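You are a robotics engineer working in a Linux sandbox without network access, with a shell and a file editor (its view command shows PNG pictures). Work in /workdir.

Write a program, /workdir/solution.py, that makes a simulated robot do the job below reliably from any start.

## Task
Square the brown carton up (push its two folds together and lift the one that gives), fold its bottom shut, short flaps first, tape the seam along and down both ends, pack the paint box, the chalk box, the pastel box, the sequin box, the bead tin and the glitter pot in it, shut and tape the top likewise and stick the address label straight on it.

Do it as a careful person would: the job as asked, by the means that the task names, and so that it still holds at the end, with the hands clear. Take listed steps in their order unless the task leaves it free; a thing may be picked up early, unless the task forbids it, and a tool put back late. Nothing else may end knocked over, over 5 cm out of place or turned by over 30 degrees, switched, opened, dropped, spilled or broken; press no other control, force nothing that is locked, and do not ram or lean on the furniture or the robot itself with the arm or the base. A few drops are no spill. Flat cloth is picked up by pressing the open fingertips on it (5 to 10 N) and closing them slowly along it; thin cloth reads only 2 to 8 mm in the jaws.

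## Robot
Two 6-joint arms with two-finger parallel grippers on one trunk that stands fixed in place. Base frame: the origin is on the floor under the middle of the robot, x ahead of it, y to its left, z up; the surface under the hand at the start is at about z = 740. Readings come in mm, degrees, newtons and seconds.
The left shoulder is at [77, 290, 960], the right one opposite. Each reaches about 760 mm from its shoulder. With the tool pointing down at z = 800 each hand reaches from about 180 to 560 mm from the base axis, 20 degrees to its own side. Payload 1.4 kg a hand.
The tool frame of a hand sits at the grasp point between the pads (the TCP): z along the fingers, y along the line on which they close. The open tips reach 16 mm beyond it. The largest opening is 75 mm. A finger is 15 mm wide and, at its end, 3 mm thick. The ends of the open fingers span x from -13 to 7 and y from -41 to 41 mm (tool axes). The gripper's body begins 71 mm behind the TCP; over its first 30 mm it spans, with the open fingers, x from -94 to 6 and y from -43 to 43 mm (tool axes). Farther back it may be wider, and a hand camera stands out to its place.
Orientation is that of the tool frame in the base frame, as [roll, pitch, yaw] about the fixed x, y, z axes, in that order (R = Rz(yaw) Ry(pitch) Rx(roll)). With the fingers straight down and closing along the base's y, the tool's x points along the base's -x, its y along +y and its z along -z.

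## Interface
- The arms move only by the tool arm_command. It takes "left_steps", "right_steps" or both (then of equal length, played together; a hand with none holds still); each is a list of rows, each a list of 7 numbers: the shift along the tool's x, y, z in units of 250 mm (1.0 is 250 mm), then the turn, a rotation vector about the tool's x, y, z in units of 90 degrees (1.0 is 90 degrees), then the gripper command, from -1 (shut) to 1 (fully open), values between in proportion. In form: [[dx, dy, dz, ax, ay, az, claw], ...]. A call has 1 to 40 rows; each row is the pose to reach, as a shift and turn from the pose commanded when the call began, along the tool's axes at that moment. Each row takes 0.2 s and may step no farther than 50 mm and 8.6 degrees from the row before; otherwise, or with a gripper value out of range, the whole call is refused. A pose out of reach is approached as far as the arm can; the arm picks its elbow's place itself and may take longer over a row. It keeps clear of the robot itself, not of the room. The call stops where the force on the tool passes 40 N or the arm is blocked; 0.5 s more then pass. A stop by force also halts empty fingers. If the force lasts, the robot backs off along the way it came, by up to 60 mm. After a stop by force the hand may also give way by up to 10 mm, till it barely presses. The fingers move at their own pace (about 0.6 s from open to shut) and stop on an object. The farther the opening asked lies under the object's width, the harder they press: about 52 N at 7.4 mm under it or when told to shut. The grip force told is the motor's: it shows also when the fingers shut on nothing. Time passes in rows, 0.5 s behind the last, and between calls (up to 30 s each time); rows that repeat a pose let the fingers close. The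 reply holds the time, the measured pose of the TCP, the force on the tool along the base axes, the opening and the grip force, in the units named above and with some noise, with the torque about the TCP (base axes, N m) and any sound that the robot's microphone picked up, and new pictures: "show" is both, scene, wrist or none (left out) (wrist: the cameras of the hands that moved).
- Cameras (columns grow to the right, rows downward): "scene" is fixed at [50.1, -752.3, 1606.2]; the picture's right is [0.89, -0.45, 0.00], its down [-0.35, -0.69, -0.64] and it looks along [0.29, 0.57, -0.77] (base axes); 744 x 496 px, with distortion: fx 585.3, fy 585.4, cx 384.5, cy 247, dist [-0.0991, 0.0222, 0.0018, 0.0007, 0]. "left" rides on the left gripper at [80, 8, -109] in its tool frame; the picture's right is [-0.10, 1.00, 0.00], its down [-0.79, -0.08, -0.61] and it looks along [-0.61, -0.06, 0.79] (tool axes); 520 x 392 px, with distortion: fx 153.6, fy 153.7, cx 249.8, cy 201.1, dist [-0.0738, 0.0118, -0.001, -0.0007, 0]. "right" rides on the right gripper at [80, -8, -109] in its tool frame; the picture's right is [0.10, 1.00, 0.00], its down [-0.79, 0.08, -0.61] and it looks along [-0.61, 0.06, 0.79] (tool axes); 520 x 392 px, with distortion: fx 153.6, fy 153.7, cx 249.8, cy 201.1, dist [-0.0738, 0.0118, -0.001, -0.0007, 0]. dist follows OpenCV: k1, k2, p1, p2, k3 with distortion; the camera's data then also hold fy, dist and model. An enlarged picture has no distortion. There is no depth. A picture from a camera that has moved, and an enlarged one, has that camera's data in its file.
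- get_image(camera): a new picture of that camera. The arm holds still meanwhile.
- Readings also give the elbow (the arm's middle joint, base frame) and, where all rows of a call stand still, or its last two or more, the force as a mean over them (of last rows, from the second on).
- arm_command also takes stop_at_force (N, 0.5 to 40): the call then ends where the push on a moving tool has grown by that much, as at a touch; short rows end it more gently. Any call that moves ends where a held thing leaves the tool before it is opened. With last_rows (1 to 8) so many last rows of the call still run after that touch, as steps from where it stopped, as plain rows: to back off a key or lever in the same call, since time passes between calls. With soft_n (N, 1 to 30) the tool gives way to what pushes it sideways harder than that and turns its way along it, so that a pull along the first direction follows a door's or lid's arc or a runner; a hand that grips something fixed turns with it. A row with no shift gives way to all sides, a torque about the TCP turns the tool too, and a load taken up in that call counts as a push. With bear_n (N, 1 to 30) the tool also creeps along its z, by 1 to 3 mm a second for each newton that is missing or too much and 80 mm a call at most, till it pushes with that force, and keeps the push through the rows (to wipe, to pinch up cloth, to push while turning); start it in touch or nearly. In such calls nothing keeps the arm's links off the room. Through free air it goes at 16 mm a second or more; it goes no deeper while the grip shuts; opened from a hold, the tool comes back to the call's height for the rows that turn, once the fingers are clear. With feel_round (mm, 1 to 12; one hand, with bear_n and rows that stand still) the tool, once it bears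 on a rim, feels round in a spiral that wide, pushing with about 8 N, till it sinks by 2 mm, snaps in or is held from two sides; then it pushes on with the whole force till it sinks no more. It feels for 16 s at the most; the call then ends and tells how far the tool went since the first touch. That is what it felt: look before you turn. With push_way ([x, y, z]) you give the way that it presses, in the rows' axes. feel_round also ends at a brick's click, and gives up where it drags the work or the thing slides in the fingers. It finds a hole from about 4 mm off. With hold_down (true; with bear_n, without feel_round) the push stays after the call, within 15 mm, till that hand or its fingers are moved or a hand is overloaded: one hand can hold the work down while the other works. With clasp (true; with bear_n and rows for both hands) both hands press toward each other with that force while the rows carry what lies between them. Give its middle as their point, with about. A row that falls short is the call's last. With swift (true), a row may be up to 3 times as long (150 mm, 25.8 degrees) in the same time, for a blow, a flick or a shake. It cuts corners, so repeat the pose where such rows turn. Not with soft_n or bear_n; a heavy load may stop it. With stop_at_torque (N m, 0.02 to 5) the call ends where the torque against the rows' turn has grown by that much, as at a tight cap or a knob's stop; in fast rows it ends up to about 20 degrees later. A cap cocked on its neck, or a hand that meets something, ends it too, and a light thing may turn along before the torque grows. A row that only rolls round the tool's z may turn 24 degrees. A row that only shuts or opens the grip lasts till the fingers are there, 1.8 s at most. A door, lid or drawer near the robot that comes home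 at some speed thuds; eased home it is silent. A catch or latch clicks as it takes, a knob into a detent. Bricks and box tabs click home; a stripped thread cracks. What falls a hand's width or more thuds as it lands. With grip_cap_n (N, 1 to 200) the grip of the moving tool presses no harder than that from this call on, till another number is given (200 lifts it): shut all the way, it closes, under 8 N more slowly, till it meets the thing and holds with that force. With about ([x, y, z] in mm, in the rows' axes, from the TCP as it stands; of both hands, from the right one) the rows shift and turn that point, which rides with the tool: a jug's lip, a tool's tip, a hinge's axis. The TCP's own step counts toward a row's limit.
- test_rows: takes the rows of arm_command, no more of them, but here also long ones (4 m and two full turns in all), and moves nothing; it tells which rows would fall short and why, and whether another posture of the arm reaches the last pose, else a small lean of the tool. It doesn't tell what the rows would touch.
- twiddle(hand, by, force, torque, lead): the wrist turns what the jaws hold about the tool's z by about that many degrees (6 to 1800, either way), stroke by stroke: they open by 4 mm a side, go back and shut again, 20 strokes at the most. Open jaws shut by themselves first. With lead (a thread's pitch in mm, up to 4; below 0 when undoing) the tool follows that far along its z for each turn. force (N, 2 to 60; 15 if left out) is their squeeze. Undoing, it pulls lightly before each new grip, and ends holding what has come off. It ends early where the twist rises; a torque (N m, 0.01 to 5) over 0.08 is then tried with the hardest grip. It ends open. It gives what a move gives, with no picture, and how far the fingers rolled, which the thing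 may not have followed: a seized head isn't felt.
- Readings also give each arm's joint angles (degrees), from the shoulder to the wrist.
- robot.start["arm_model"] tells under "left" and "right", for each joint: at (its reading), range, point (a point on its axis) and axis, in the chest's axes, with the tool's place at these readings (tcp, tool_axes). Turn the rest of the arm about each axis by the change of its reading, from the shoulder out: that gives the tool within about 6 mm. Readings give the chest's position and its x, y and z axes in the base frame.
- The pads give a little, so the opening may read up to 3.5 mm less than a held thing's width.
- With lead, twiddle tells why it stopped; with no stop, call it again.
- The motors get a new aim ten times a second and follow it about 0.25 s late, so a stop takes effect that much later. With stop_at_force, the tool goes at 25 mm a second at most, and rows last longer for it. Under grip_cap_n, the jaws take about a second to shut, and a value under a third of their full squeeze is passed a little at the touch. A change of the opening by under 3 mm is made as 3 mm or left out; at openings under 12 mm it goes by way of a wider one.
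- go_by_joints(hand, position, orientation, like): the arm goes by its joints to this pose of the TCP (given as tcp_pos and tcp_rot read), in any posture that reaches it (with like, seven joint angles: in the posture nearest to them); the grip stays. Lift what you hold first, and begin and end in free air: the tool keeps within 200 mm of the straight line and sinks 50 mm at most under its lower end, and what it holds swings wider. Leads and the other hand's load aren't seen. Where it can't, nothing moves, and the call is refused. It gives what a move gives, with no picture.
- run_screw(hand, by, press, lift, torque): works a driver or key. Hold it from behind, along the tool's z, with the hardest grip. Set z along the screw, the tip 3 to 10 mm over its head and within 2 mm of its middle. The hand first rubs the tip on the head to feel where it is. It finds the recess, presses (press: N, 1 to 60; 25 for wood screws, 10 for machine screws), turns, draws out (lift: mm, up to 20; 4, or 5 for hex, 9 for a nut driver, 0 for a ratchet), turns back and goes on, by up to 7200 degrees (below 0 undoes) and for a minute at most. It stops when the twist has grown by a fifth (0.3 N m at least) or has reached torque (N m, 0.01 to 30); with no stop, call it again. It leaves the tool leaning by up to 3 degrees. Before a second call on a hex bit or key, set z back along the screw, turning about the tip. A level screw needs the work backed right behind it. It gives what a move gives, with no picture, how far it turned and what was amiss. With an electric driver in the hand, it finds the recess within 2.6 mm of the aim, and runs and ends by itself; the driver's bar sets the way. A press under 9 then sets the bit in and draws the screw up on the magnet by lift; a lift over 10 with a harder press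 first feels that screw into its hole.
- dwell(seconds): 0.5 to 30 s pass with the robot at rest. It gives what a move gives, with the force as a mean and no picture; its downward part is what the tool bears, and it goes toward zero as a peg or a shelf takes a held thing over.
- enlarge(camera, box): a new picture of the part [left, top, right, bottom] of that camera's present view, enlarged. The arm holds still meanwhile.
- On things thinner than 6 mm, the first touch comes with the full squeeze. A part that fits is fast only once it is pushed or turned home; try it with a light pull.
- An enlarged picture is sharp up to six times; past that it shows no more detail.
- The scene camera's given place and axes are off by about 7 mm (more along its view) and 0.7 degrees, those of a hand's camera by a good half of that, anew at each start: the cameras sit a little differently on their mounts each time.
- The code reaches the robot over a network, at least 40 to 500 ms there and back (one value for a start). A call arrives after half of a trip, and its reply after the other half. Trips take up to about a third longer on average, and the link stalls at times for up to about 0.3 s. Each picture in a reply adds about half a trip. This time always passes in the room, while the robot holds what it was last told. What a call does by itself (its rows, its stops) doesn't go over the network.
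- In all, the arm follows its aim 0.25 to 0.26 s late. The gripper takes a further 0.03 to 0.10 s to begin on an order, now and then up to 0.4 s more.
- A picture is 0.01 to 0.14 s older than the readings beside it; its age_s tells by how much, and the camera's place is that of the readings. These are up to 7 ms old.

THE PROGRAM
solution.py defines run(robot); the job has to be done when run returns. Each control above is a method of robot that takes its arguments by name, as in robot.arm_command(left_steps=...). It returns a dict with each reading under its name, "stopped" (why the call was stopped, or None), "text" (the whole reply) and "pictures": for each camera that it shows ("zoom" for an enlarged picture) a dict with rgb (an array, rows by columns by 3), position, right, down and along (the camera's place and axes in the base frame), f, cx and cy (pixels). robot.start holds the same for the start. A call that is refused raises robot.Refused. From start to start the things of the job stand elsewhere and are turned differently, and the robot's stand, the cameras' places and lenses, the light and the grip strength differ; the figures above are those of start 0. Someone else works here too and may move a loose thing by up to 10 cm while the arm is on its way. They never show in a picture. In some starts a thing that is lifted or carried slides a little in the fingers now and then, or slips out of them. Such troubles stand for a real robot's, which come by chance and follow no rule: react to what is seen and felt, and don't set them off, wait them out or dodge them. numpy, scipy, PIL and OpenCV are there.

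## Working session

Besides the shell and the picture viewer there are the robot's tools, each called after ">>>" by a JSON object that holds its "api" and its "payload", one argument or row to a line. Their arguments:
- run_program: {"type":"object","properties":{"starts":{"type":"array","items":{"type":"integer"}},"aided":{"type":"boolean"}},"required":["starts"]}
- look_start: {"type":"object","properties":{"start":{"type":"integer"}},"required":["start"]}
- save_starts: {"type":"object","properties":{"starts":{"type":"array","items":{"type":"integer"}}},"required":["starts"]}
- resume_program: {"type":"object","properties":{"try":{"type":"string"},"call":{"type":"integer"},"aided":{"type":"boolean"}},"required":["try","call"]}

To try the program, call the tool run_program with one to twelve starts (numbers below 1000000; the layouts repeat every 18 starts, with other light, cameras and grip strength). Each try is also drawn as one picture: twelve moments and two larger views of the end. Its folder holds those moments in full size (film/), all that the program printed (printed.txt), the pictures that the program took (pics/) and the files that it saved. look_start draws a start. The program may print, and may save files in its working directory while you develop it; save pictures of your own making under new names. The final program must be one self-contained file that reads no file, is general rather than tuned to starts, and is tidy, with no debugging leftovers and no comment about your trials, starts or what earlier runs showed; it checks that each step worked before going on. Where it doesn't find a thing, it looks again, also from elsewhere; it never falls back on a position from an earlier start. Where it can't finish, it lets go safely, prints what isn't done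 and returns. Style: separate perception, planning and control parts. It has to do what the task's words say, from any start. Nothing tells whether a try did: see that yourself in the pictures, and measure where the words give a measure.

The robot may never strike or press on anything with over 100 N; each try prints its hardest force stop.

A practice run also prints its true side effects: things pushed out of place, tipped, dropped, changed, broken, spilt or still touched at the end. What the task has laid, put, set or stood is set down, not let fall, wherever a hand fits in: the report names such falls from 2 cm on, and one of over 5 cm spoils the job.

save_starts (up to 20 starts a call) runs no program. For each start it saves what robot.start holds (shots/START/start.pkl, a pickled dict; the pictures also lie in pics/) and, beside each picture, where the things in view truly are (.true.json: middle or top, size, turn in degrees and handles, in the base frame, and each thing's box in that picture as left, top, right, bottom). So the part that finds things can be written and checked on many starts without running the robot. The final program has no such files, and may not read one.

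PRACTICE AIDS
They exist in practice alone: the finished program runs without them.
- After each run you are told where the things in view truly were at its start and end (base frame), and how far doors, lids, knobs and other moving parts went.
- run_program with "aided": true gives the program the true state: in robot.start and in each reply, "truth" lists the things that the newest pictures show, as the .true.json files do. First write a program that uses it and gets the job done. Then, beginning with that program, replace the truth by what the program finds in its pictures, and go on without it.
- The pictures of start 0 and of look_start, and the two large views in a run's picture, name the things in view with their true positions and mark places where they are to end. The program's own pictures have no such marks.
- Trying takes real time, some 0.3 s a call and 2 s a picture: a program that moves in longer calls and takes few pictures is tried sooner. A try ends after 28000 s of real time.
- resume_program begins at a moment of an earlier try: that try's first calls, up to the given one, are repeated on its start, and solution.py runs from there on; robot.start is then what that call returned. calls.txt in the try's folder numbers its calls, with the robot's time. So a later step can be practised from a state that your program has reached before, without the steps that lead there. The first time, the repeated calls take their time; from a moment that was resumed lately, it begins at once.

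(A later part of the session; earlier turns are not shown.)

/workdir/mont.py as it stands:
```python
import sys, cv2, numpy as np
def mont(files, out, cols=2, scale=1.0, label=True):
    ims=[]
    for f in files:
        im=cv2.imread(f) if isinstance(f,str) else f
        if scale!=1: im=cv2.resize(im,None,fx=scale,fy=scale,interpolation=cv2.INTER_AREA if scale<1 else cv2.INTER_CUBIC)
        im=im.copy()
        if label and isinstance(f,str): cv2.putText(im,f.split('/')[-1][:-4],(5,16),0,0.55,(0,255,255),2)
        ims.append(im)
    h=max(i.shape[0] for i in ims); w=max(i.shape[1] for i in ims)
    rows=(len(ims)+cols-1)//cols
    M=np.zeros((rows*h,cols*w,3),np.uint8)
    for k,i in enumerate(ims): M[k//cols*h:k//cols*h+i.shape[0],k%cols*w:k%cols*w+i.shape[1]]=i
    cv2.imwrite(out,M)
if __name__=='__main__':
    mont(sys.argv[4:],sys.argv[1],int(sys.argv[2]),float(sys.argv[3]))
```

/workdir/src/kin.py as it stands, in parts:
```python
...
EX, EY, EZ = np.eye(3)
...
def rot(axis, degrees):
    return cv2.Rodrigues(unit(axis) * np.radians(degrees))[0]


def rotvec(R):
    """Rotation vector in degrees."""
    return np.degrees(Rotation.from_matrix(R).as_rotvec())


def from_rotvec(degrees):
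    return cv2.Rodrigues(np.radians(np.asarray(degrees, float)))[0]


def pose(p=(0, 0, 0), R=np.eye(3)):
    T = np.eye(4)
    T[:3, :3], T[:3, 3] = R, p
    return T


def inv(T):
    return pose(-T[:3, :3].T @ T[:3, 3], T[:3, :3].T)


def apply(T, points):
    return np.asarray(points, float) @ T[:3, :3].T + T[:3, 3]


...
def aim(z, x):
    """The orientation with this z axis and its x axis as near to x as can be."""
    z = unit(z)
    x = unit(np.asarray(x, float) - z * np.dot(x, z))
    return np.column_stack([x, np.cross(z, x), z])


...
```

>>> {"api": "run_program", "payload": {
  "starts": [4]
}}

```text
start 4: the program ran to its end; ended at 60 s after 69 calls; force stops 0; side effects: none; picture: runs/004_start4/film.png
truly, at the start (base frame, mm): brown carton middle [441.0, -61.0, 742.0], turned -110.0 degrees; paint box middle [465.0, 187.0, 754.0], turned 158.0 degrees; brown carton inside top [400.0, -45.0, 828.0], turned -110.0 degrees; chalk box middle [345.0, 187.0, 751.0], turned -102.0 degrees; pastel box middle [447.0, 299.0, 750.0], turned -51.0 degrees; sequin box middle [589.0, 113.0, 752.0], turned 129.0 degrees; bead tin middle [569.0, 216.0, 752.0], turned -116.0 degrees; glitter pot middle [677.0, 190.0, 756.0], turned 167.0 degrees; address label middle [681.0, -525.0, 815.0], turned -95.0 degrees; wooden gift tray middle [350.0, 480.0, 755.0], turned -90.0 degrees; round tape measure middle [394.0, 658.0, 752.0], turned 90.0 degrees; brown carton back bottom flap middle [294.0, -187.0, 752.0], turned to 0.0 degrees (shut 90.0, open 0.0); ribbon roll middle [220.0, 658.0, 753.0], turned 90.0 degrees; needle case middle [451.0, 658.0, 763.0], turned 90.0 degrees; brown carton right bottom flap middle [285.0, -221.0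, 745.0], turned to -0.0 degrees (shut 90.0, open 0.0); brown carton back wall middle [382.0, -220.0, 752.0], turned to 178.0 degrees (shut 90.0, open 0.0)
truly, at the end (base frame, mm): brown carton middle [441.0, -61.0, 742.0], turned -110.0 degrees; paint box middle [465.0, 187.0, 754.0], turned 158.0 degrees; brown carton inside top [400.0, -45.0, 828.0], turned -110.0 degrees; chalk box middle [345.0, 187.0, 751.0], turned -102.0 degrees; pastel box middle [447.0, 299.0, 750.0], turned -51.0 degrees; sequin box middle [589.0, 113.0, 752.0], turned 129.0 degrees; bead tin middle [569.0, 216.0, 752.0], turned -116.0 degrees; glitter pot middle [677.0, 190.0, 756.0], turned 167.0 degrees; address label middle [681.0, -525.0, 815.0], turned -95.0 degrees; wooden gift tray middle [350.0, 480.0, 755.0], turned -90.0 degrees; ribbon roll middle [220.0, 658.0, 753.0], turned 90.0 degrees; round tape measure middle [394.0, 658.0, 752.0], turned 90.0 degrees; red tape gun middle [446.0, -473.0, 769.0], turned 23.0 degrees; needle case middle [451.0, 658.0, 763.0], turned 90.0 degrees; button pot middle [510.0, 658.0, 763.0], turned 90.0 degrees; brown carton right wall middle [369.0, -253.0, 745.0], turned to 2.0 degrees (shut 90.0, open 0.0)
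truly, parts that move: brown carton back bottom flap turns from 90 (shut) to 0 (open) degrees: 0 at the start, 0 to 0 on the way, 0 at the end; brown carton right bottom flap turns from 90 (shut) to 0 (open) degrees: -0 at the start, -0 to -0 on the way, -0 at the end; brown carton back wall turns from 90 (shut) to 0 (open) degrees: 178 at the start, 178 to 178 on the way, 178 at the end; brown carton back top flap turns from 90 (shut) to 0 (open) degrees: 0 at the start, 0 to 0 on the way, 0 at the end; brown carton right top flap turns from 90 (shut) to 0 (open) degrees: -0 at the start, -0 to -0 on the way, -0 at the end; brown carton right wall turns from 90 (shut) to 0 (open) degrees: 2 at the start, 2 to 2 on the way, 2 at the end; brown carton left wall turns from 90 (shut) to 0 (open) degrees: 2 at the start, 2 to 2 on the way, 2 at the end; brown carton left top flap turns from 90 (shut) to 0 (open) degrees: 0 at the start, 0 to 0 on the way, 0 at the end
```

```bash
cd /workdir; d=$(ls -d runs/* | tail -1); grep -v jump $d/dev.txt | cut -c1-200; python3 mont.py tmp/a.png 4 0.55 $(ls $d/pics/*zoom.png | head -20)
```

```text
[-18.4  46.2  75.5  67.6  35.6 -15.4]
[10.8 47.  72.9 65.4 34.7 84. ]
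[-20.1  26.5 140.2 -25.7  16.7  90.5]
[31.  13.5 85.7 66.9 78.5 72.9]
[ 22.5  35.1  74.5  61.5 110.  -82.3]
[32.4 37.2 56.8 66.  86.  79.1]
[ 58.1  11.5 109.8  56.3 130.   -9.3]
[ 54.   37.4  71.3  64.1 152.4 -77.1]
[ 34.5 -18.4 129.2  37.2 134.5 -51.8]
[ 42.5   5.7  94.5  39.2  85.7 101.6]
[44.6 19.4 85.3 43.  91.8 97.9]
[ 47.8  -8.9 134.7  10.9 157.1 -87. ]
[ 41.   34.   75.4  59.9 112.8 -91.7]
[ 10.7  14.9  84.7  59.3  84.5 -86.6]
[ 54.5  55.1  71.9  76.5 150.7 -82.4]
[ -6.9   5.7 157.4 -39.5  25.3  94.1]
[ 29.4  12.9  89.6  43.6  99.1 -94.2]
[ 44.9  57.1  47.5  57.1  93.2 -80.7]
[ 55.5  56.1  75.1  22.6 151.4 -98.5]
[  17.4  -19.7  130.7   17.4   87.4 -101.8]
[ 36.2  14.9 132.7 -19.7  63.9  87.8]
[ 38.8  26.4 111.4  -1.6  99.4 -51. ]
[ 26.1  -2.4 139.2  -7.8 102.2 -66.6]
[ 35.3  11.7 110.5  26.5  85.5  25.7]
[ 21.5  28.   70.1  71.6  78.5 -41.3]
[  7.  -49.7 140.4  35.2  86.4 -98.6]
[ 44.3  35.1 118.1 -40.5 119.4 -88.2]
[ -2.7  46.5  93.   64.7  23.1 -22. ]
[ 34.7   0.3 120.3  22.2  75.3  89.2]
[  21.8    6.6  110.2   25.9   90.8 -100. ]
[-11.2  -5.7 106.5  72.7  61.1 -40.9]
[50.1 26.  64.3 71.9 88.4 44.4]
```

View /workdir/tmp/a.png

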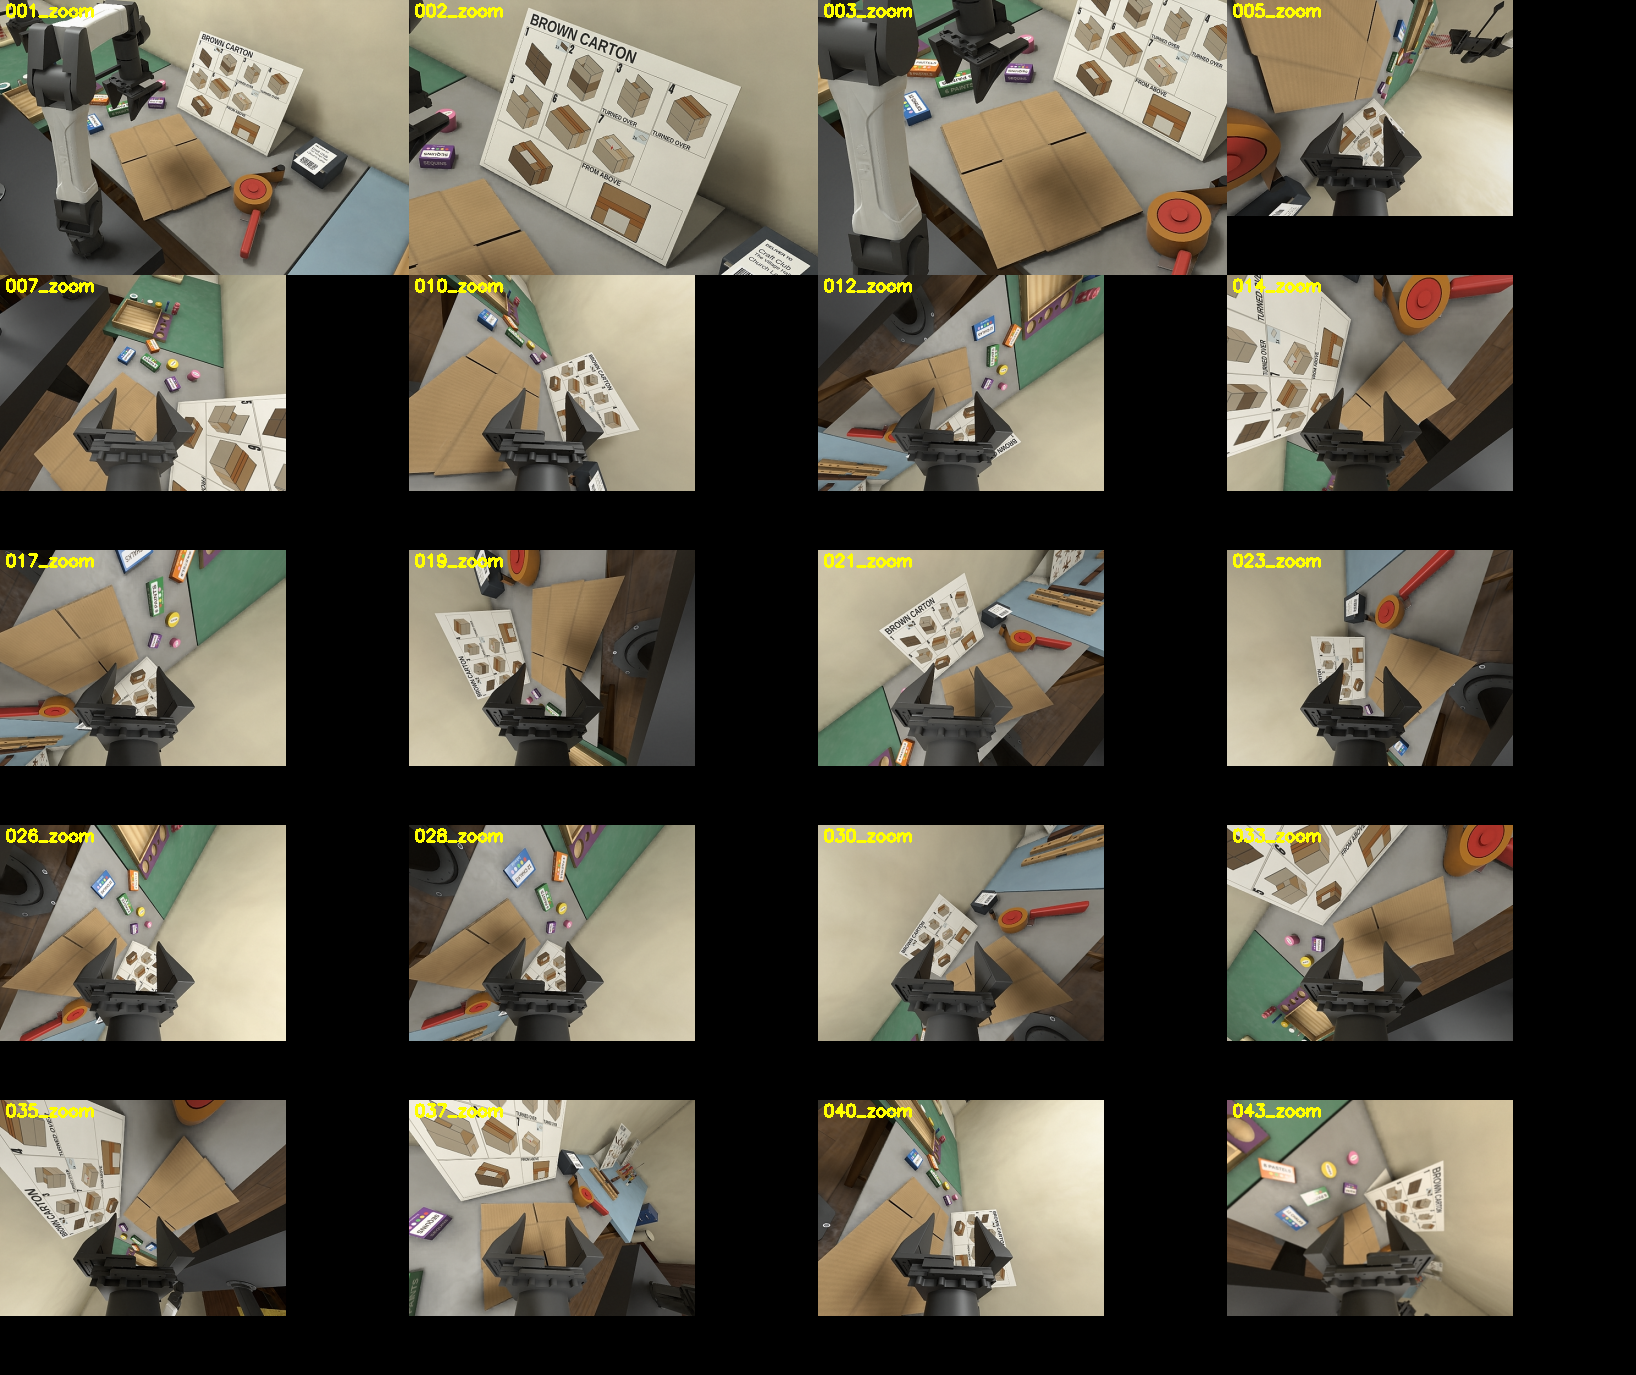

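```bash
cd /workdir; cat > src/cam0.py <<'EOF'

class View:
    """A picture with its camera."""

    def __init__(self, picture, T=None):
        self.rgb = np.asarray(picture['rgb'], np.uint8)
        self.K = np.array([[picture['f'], 0, picture['cx']], [0, picture.get('fy', picture['f']), picture['cy']], [0, 0, 1.0]])
        self.T = pose(picture['position'], aim(picture['along'], picture['right'])) if T is None else T
        if picture.get('dist') is not None:
            self.rgb = cv2.undistort(self.rgb, self.K, np.asarray(picture['dist'], float))
        self.size = self.rgb.shape[1::-1]

    def project(self, points):
        c = apply(inv(self.T), points)
        z = np.where(c[..., 2:] > 1, c[..., 2:], np.nan)
        return c[..., :2] / z * self.K[[0, 1], [0, 1]] + self.K[:2, 2]

    def rays(self, pixels):
        xy = (np.asarray(pixels, float) - self.K[:2, 2]) / self.K[[0, 1], [0, 1]]
        return np.concatenate([xy, np.ones_like(xy[..., :1])], -1) @ self.T[:3, :3].T

    def on_plane(self, pixels, plane):
        d, o = self.rays(pixels), self.T[:3, 3]
        return o + d * (np.dot(plane[:3, 3] - o, plane[:3, 2]) / (d @ plane[:3, 2]))[..., None]

    def flatten(self, plane, lo, hi, step=1.0, image=None):
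        x, y = np.meshgrid(np.arange(lo[0], hi[0], step), np.arange(lo[1], hi[1], step))
        uv = np.nan_to_num(self.project(apply(plane, np.stack([x, y, 0 * x], -1))), nan=-9).astype(np.float32)
        return cv2.remap(self.rgb if image is None else image, uv, None, cv2.INTER_LINEAR)

def level(z):
    return pose((0, 0, z))
EOF
cat > tools.py <<'EOF'
import json, glob, pickle, sys
exec(open('/workdir/src/kin.py').read())
exec(open('/workdir/src/cam0.py').read())
from mont import mont
np.set_printoptions(precision=2,suppress=True,linewidth=170)
def pic(f):
    f=f[:-4] if f.endswith('.png') else f
    p=json.load(open(f+'.json')); p['rgb']=cv2.imread(f+'.png')[:,:,::-1].copy(); return p
def view(f): return View(pic(f))
def save(n,rgb): cv2.imwrite(n,rgb[:,:,::-1] if rgb.ndim==3 else rgb)
def last(): return sorted(glob.glob('/workdir/runs/*'))[-1]
def tcp(r,h): return pose(r[h+'_tcp_pos'],Rotation.from_euler('xyz',r[h+'_tcp_rot'],degrees=True).as_matrix())
EOF
cat > tmp/s1.py <<'EOF'
from tools import *
v=view('runs/004_start4/pics/002_zoom')
g=cv2.cvtColor(v.rgb,cv2.COLOR_RGB2GRAY)
c=np.array([(218,15),(602,158),(474,484),(130,300)],np.float32)
c=cv2.cornerSubPix(g,c,(6,6),(-1,-1),(3,50,0.01)); print(c)
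def model(p):
    x,y,yaw,tilt,w,h=p
    T=pose((x,y,741),rot(EZ,yaw)@rot(EY,tilt))
    return T,apply(T,[(0,w/2,h),(0,-w/2,h),(0,-w/2,0),(0,w/2,0)])
r=least_squares(lambda p:(v.project(model(p)[1])-c).ravel(),[600,-150,0,20,400,300]); print(r.x,r.fun)
T=model(r.x)[0]
P=T@pose(R=np.array([[0,0,1],[-1,0,0],[0,-1,0.]]))
save('tmp/sheet.png',v.flatten(P,(-220,-320),(220,20),0.6))
ims=[view(f) for f in sorted(glob.glob('runs/004_start4/pics/*zoom.png'))]
mont([i.flatten(P,(-250,-350),(250,50),1.6)[:,:,::-1] for i in ims],'tmp/a.png',6)
EOF
PYTHONPATH=. python3 tmp/s1.py
```

```text
Traceback (most recent call last):
  File "/workdir/tmp/s1.py", line 1, in <module>
    from tools import *
  File "/workdir/tools.py", line 2, in <module>
    exec(open('/workdir/src/kin.py').read())
    ~~~~^^^^^^^^^^^^^^^^^^^^^^^^^^^^^^^^^^^^
  File "<string>", line 2, in <module>
ModuleNotFoundError: No module named 'cv2'
```

View /workdir/tmp/a.png

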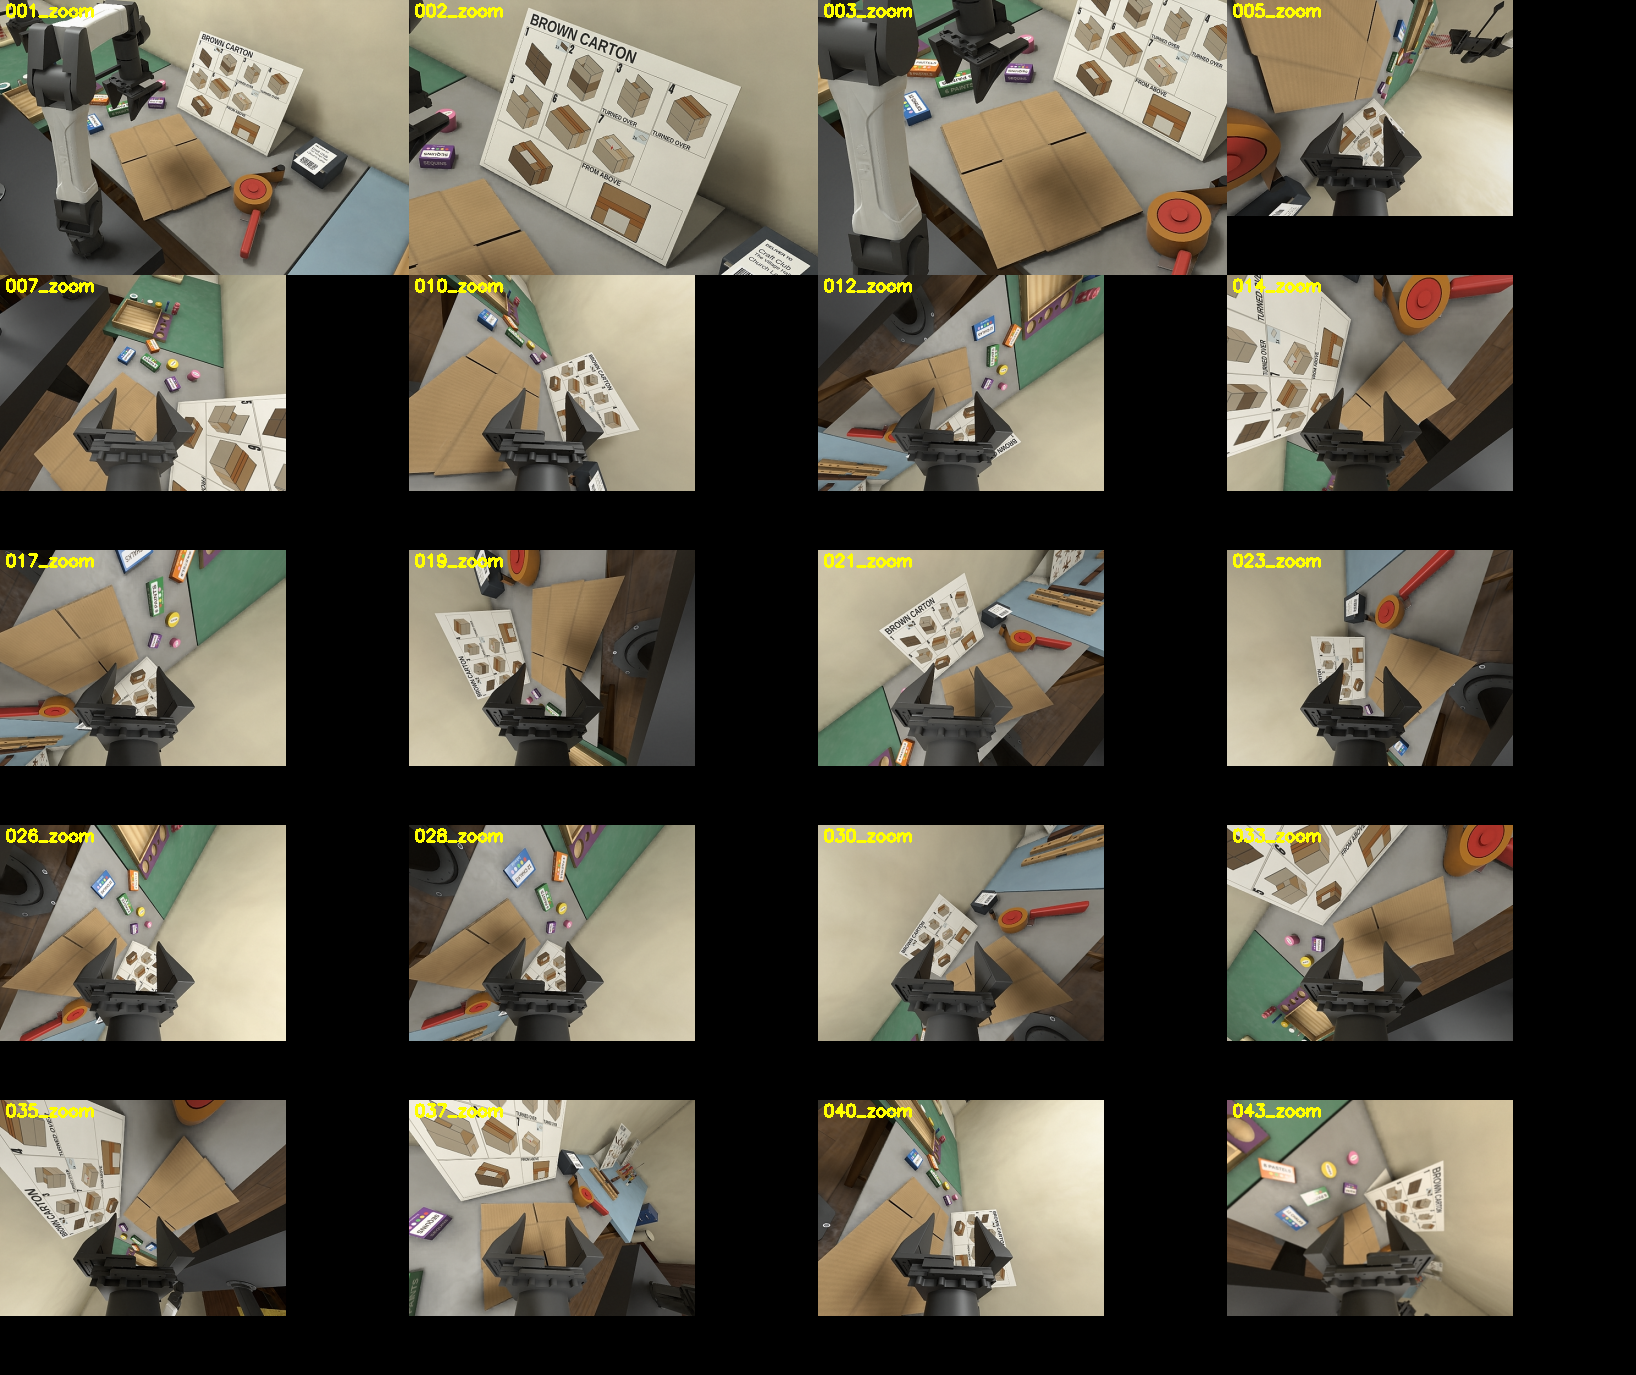

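```bash
cd /workdir; echo $PYTHONPATH; cat > py <<'EOF'
#!/bin/bash
cd /workdir; PYTHONPATH=/workdir:$PYTHONPATH exec python3 "$@"
EOF
chmod +x py; ./py tmp/s1.py
```

```text
[[217.24  13.45]
 [603.55 157.94]
 [474.   484.  ]
 [127.64 298.75]]
[ 669.25 -158.59    2.45   28.98  431.74  304.61] [-2.03  0.91  2.65 -0.21 -2.59 -0.72  1.82  0.16]
```

View /workdir/tmp/a.png

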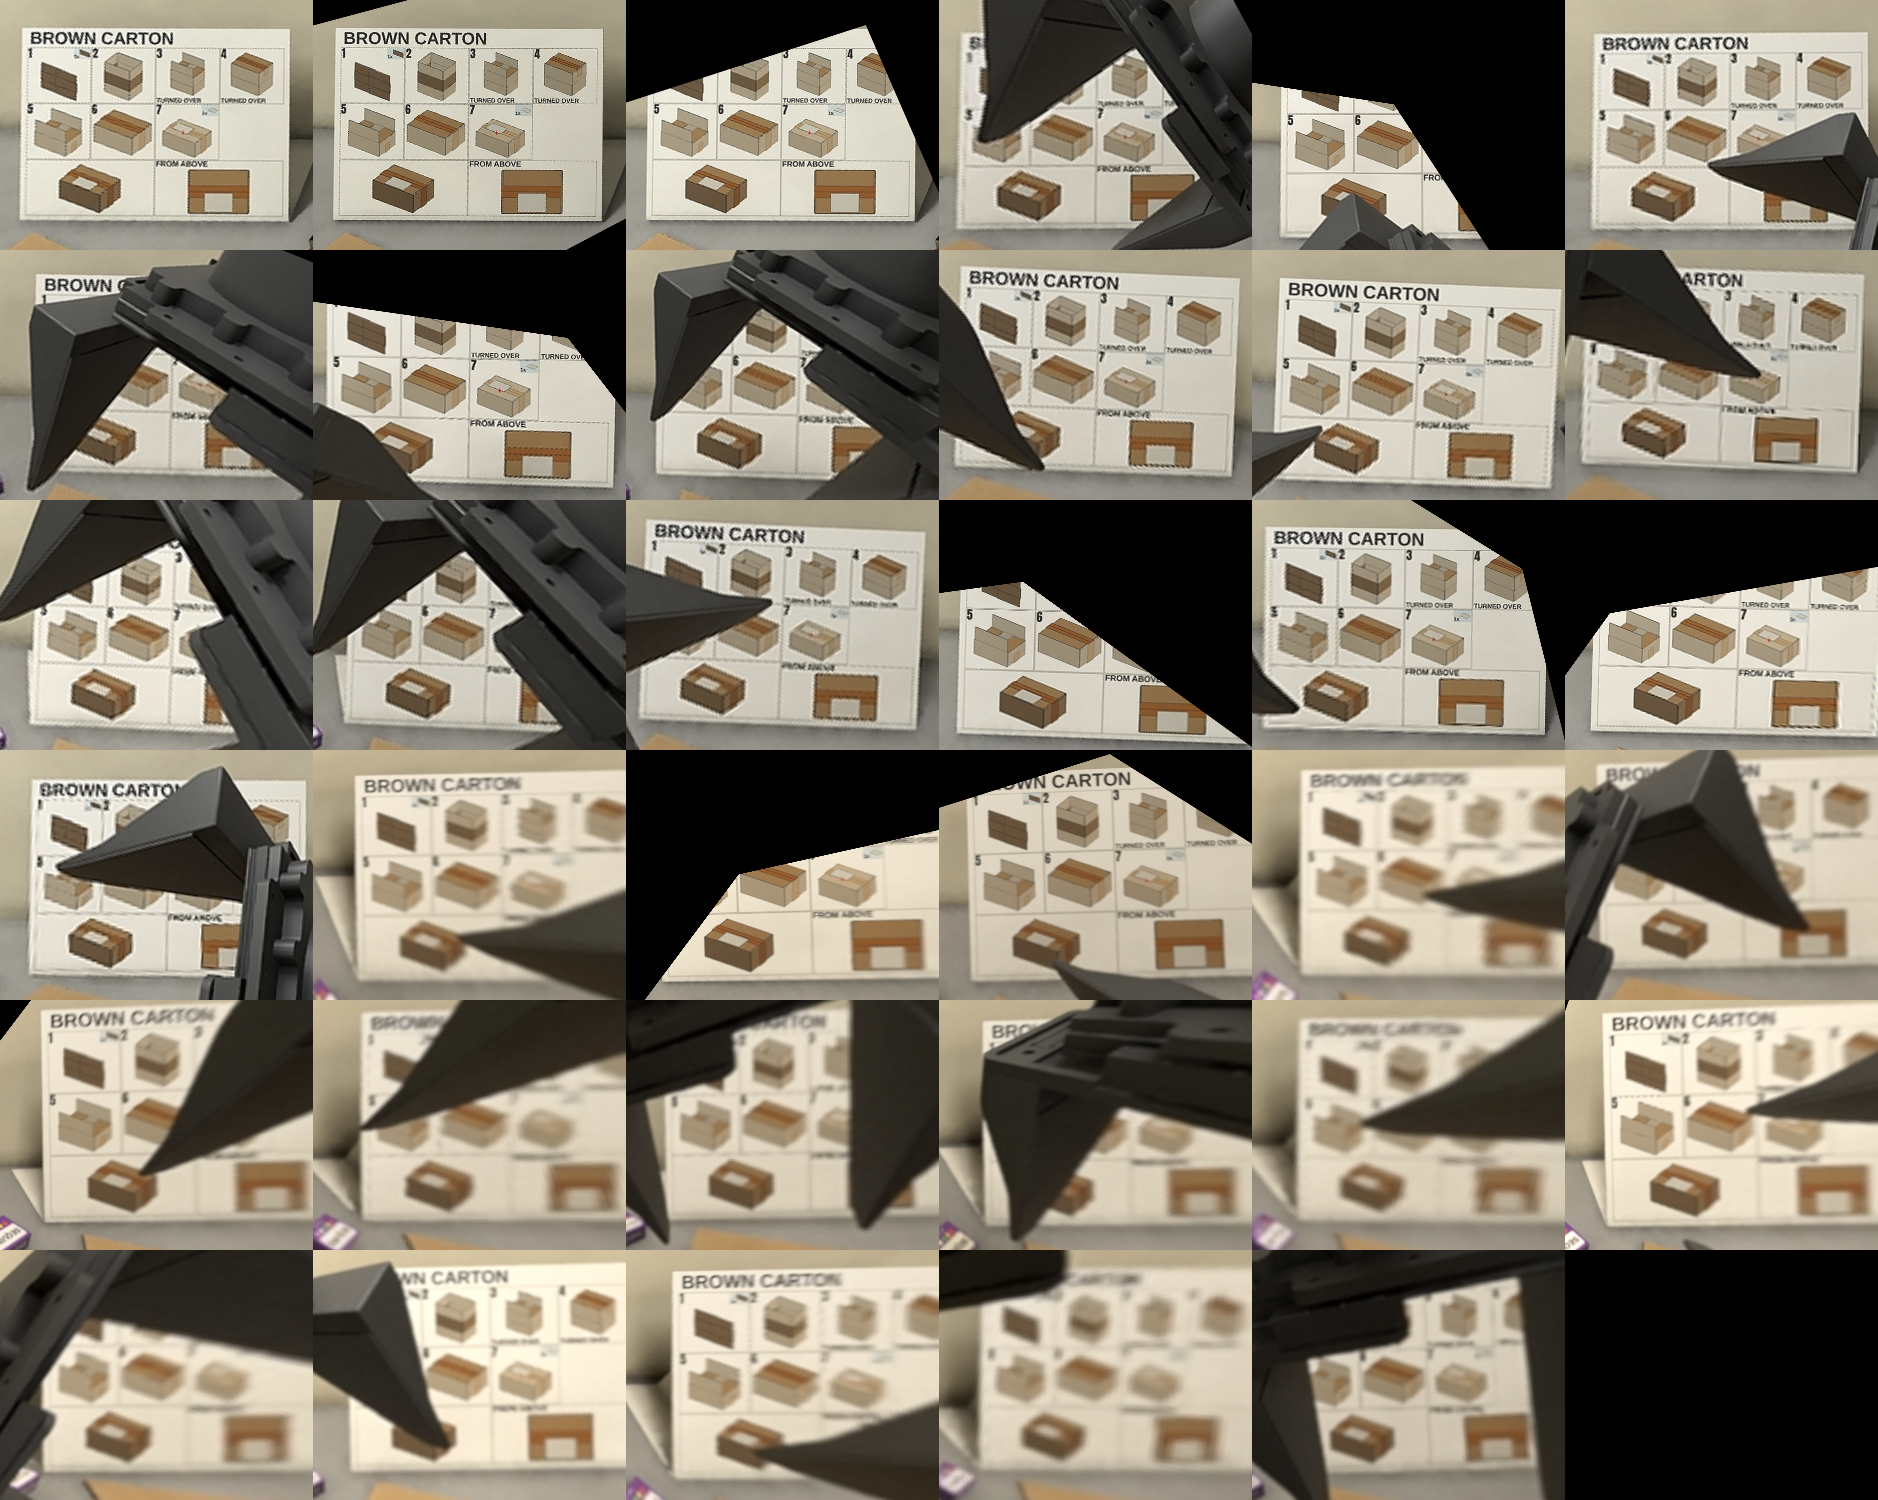

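```bash
cd /workdir; cat > tmp/s2.py <<'EOF'
from tools import *
d='runs/004_start4'
log=pickle.load(open(d+'/log.pkl','rb'))
files=sorted(glob.glob(d+'/pics/*zoom.png'))
recs=[]; k=0; lastr=None
for name,kw,r in log:
    if name=='enlarge':
        recs.append((kw['camera'],files[k],lastr)); k+=1
    else: lastr=r
def sheetT(p): return pose((p[0],p[1],p[2]),rot(EZ,p[3])@rot(EY,p[4])@rot(EX,p[5]))@pose(R=np.array([[0,0,1],[-1,0,0],[0,-1,0.]]))
p0=[669.25,-158.59,741,2.45,28.98,0]
P=sheetT(p0); lo=np.array([-280,-370]); hi=np.array([280,70])
def gray(v,P): return cv2.cvtColor(v.flatten(P,lo,hi,1.0),cv2.COLOR_RGB2GRAY).astype(np.float32)
ref=cv2.GaussianBlur(gray(view(files[1]),P),(0,0),1.5)
cs=[(x,y) for x in range(-180,181,30) for y in range(-275,-20,28)]
def match(v,rad,half):
    g=cv2.GaussianBlur(gray(v,P),(0,0),1.0); out=[]
    for c in cs:
        x,y=np.array(c)-lo
        t=ref[y-half:y+half+1,x-half:x+half+1]
        if t.std()<12: continue
        w=g[y-half-rad:y+half+rad+1,x-half-rad:x+half+rad+1]
        m=cv2.matchTemplate(w,t,cv2.TM_CCOEFF_NORMED); _,s,_,(i,j)=cv2.minMaxLoc(m)
        if s<0.8 or not(0<i<2*rad and 0<j<2*rad): continue
        dx=(m[j,i-1]-m[j,i+1])/(2*(m[j,i-1]-2*m[j,i]+m[j,i+1])); dy=(m[j-1,i]-m[j+1,i])/(2*(m[j-1,i]-2*m[j,i]+m[j+1,i]))
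        out.append((*c,0,*v.project(apply(P,[c[0]+i+dx-rad,c[1]+j+dy-rad,0]))))
    return np.array(out)
data=[]
for h,f,r in recs:
    if h=='scene': continue
    v=view(f); T0=v.T.copy()
    for rad,half in [(55,30),(12,22),(5,22)]:
        m=match(v,rad,half)
        if len(m)<8: break
        m=m[np.isfinite(m).all(1)]
        Tb=v.T.copy()
        def res(x):
            v.T=Tb@pose(x[:3],from_rotvec(x[3:])); return np.r_[np.nan_to_num(v.project(apply(P,m[:,:3]))-m[:,3:],nan=99).ravel(),x[:3]*0.02]
        s=least_squares(res,np.zeros(6),loss='cauchy',f_scale=3 if rad>20 else .5); e=res(s.x)[:-3].reshape(-1,2)
    if len(m)<8: print(f[-12:],'fail'); continue
    ok=np.linalg.norm(e,axis=1)<1
    Tt=tcp(r,h); true=v.T@inv(T0)@Tt; D=inv(Tt)@true
    print(h[0],f[-12:-9],ok.sum(),len(ok),round(e[ok].std(),2),'tcp err',true[:3,3]-Tt[:3,3],'rot tool',rotvec(D[:3,:3]),'world',rotvec(true[:3,:3]@Tt[:3,:3].T))
    data.append((h,np.delete(r[h+'_joint angles'],2),Tt,T0,v.K,m[ok]))
pickle.dump(data,open('tmp/cal.pkl','wb'))
EOF
./py tmp/s2.py
```

```text
r 005 49 49 0.14 tcp err [14.71 10.13 -3.34] rot tool [-0.96 -0.59 -0.71] world [ 0.8  -1.06 -0.02]
r 007 24 25 0.24 tcp err [21.31 14.22  5.35] rot tool [ 0.52  0.95 -0.85] world [ 1.02 -0.16  0.9 ]
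r 010 88 89 0.12 tcp err [14.67 17.07 -0.21] rot tool [-0.53  0.73 -0.49] world [ 0.53 -0.86  0.17]
r 012 21 22 0.16 tcp err [  3.06  26.35 -20.17] rot tool [-0.31 -2.36 -0.81] world [-1.34 -2.13  0.06]
r 014 65 67 0.15 tcp err [26.08  5.49 -0.52] rot tool [-1.11 -0.58 -1.75] world [-0.12  1.64  1.39]
r 017 34 35 0.12 tcp err [12.51 14.24 -6.4 ] rot tool [ 0.33 -0.06 -1.39] world [-0.62 -0.13  1.28]
r 019 93 93 0.14 tcp err [ 17.89   8.7  -10.57] rot tool [ 0.82  1.59 -0.96] world [-2.01  0.01 -0.23]
r 021 106 106 0.13 tcp err [22.82 11.26 -0.15] rot tool [-0.15  0.53 -1.98] world [-1.85  0.65  0.62]
r 023 70 71 0.14 tcp err [14.86  7.29 -0.77] rot tool [-0.7   0.71 -2.04] world [-1.63  1.47  0.58]
r 026 46 47 0.08 tcp err [ 7.68 11.84 -7.54] rot tool [ 0.5   0.26 -2.23] world [-1.07 -0.61  1.94]
r 028 39 39 0.15 tcp err [ 10.13  15.64 -10.83] rot tool [ 0.29 -0.44 -1.92] world [-1.25 -0.66  1.41]
r 030 88 88 0.13 tcp err [20.42  9.05  1.03] rot tool [-0.3   0.33 -2.47] world [-2.24  1.11  0.27]
r 033 37 39 0.12 tcp err [29.07  7.81 -0.22] rot tool [-0.89 -0.56 -1.81] world [-0.8   1.34  1.4 ]
r 035 96 99 0.13 tcp err [23.08  2.   -0.84] rot tool [-0.97 -0.29 -0.9 ] world [-0.19  0.84  1.04]
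r 037 61 64 0.12 tcp err [27.87 15.07 -3.17] rot tool [-0.64  0.4  -1.3 ] world [-1.36  0.63  0.16]
r 040 45 45 0.2 tcp err [12.46 20.04 -2.97] rot tool [-0.27  0.13 -0.53] world [ 0.01 -0.6   0.08]
l 043 86 88 0.19 tcp err [15.89 18.85 -7.51] rot tool [0.81 1.36 0.64] world [ 1.67 -0.02  0.35]
l 046 4 11 0.31 tcp err [  2.09 -13.02 -57.81] rot tool [-7.4  19.21 -4.51] world [  9.43 -15.72  10.38]
l 048 86 89 0.22 tcp err [ 25.33  19.93 -12.81] rot tool [-0.03  1.91  1.66] world [ 2.3  -1.04 -0.13]
l 050 11 11 0.32 tcp err [ 68.84  87.9  -44.4 ] rot tool [ -4.13 -10.49   2.96] world [ -5.06  -0.55 -10.49]
l 053 46 46 0.19 tcp err [ 21.19  20.21 -16.11] rot tool [-1.56 -1.1   0.23] world [1.87 0.19 0.38]
l 055 56 56 0.22 tcp err [ 24.63  21.98 -13.39] rot tool [0.07 1.55 1.13] world [1.92 0.01 0.12]
l 057 11 12 0.19 tcp err [ 30.65  31.72 -19.09] rot tool [-0.01 -1.32  1.71] world [ 0.49 -0.42 -2.06]
l 059 57 58 0.21 tcp err [ 19.45  23.99 -10.74] rot tool [-1.77  0.64  0.46] world [1.91 0.25 0.2 ]
062_zoom.png fail
l 064 56 56 0.22 tcp err [ 15.43  24.21 -14.67] rot tool [0.16 0.2  0.17] world [0.29 0.09 0.08]
l 067 82 85 0.21 tcp err [ 26.35  19.23 -14.75] rot tool [0.43 0.62 1.79] world [ 1.94 -0.12  0.04]
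l 069 54 56 0.17 tcp err [22.11 23.37 -6.63] rot tool [-0.7   0.46 -0.01] world [ 0.68  0.11 -0.47]
l 071 79 80 0.2 tcp err [ 18.34  21.35 -15.38] rot tool [-0.95 -1.31  0.46] world [ 1.65 -0.19  0.25]
l 074 12 14 0.33 tcp err [ 56.71  65.03 -26.69] rot tool [-2.36 -8.29  4.94] world [-3.85  0.66 -9.14]
l 076 92 92 0.18 tcp err [14.24 21.82 -5.12] rot tool [ 0.05  0.75 -0.28] world [0.31 0.74 0.01]
l 078 61 63 0.2 tcp err [ 10.14  14.29 -10.62] rot tool [-2.99 -0.22  0.08] world [ 2.9  -0.47  0.58]
```

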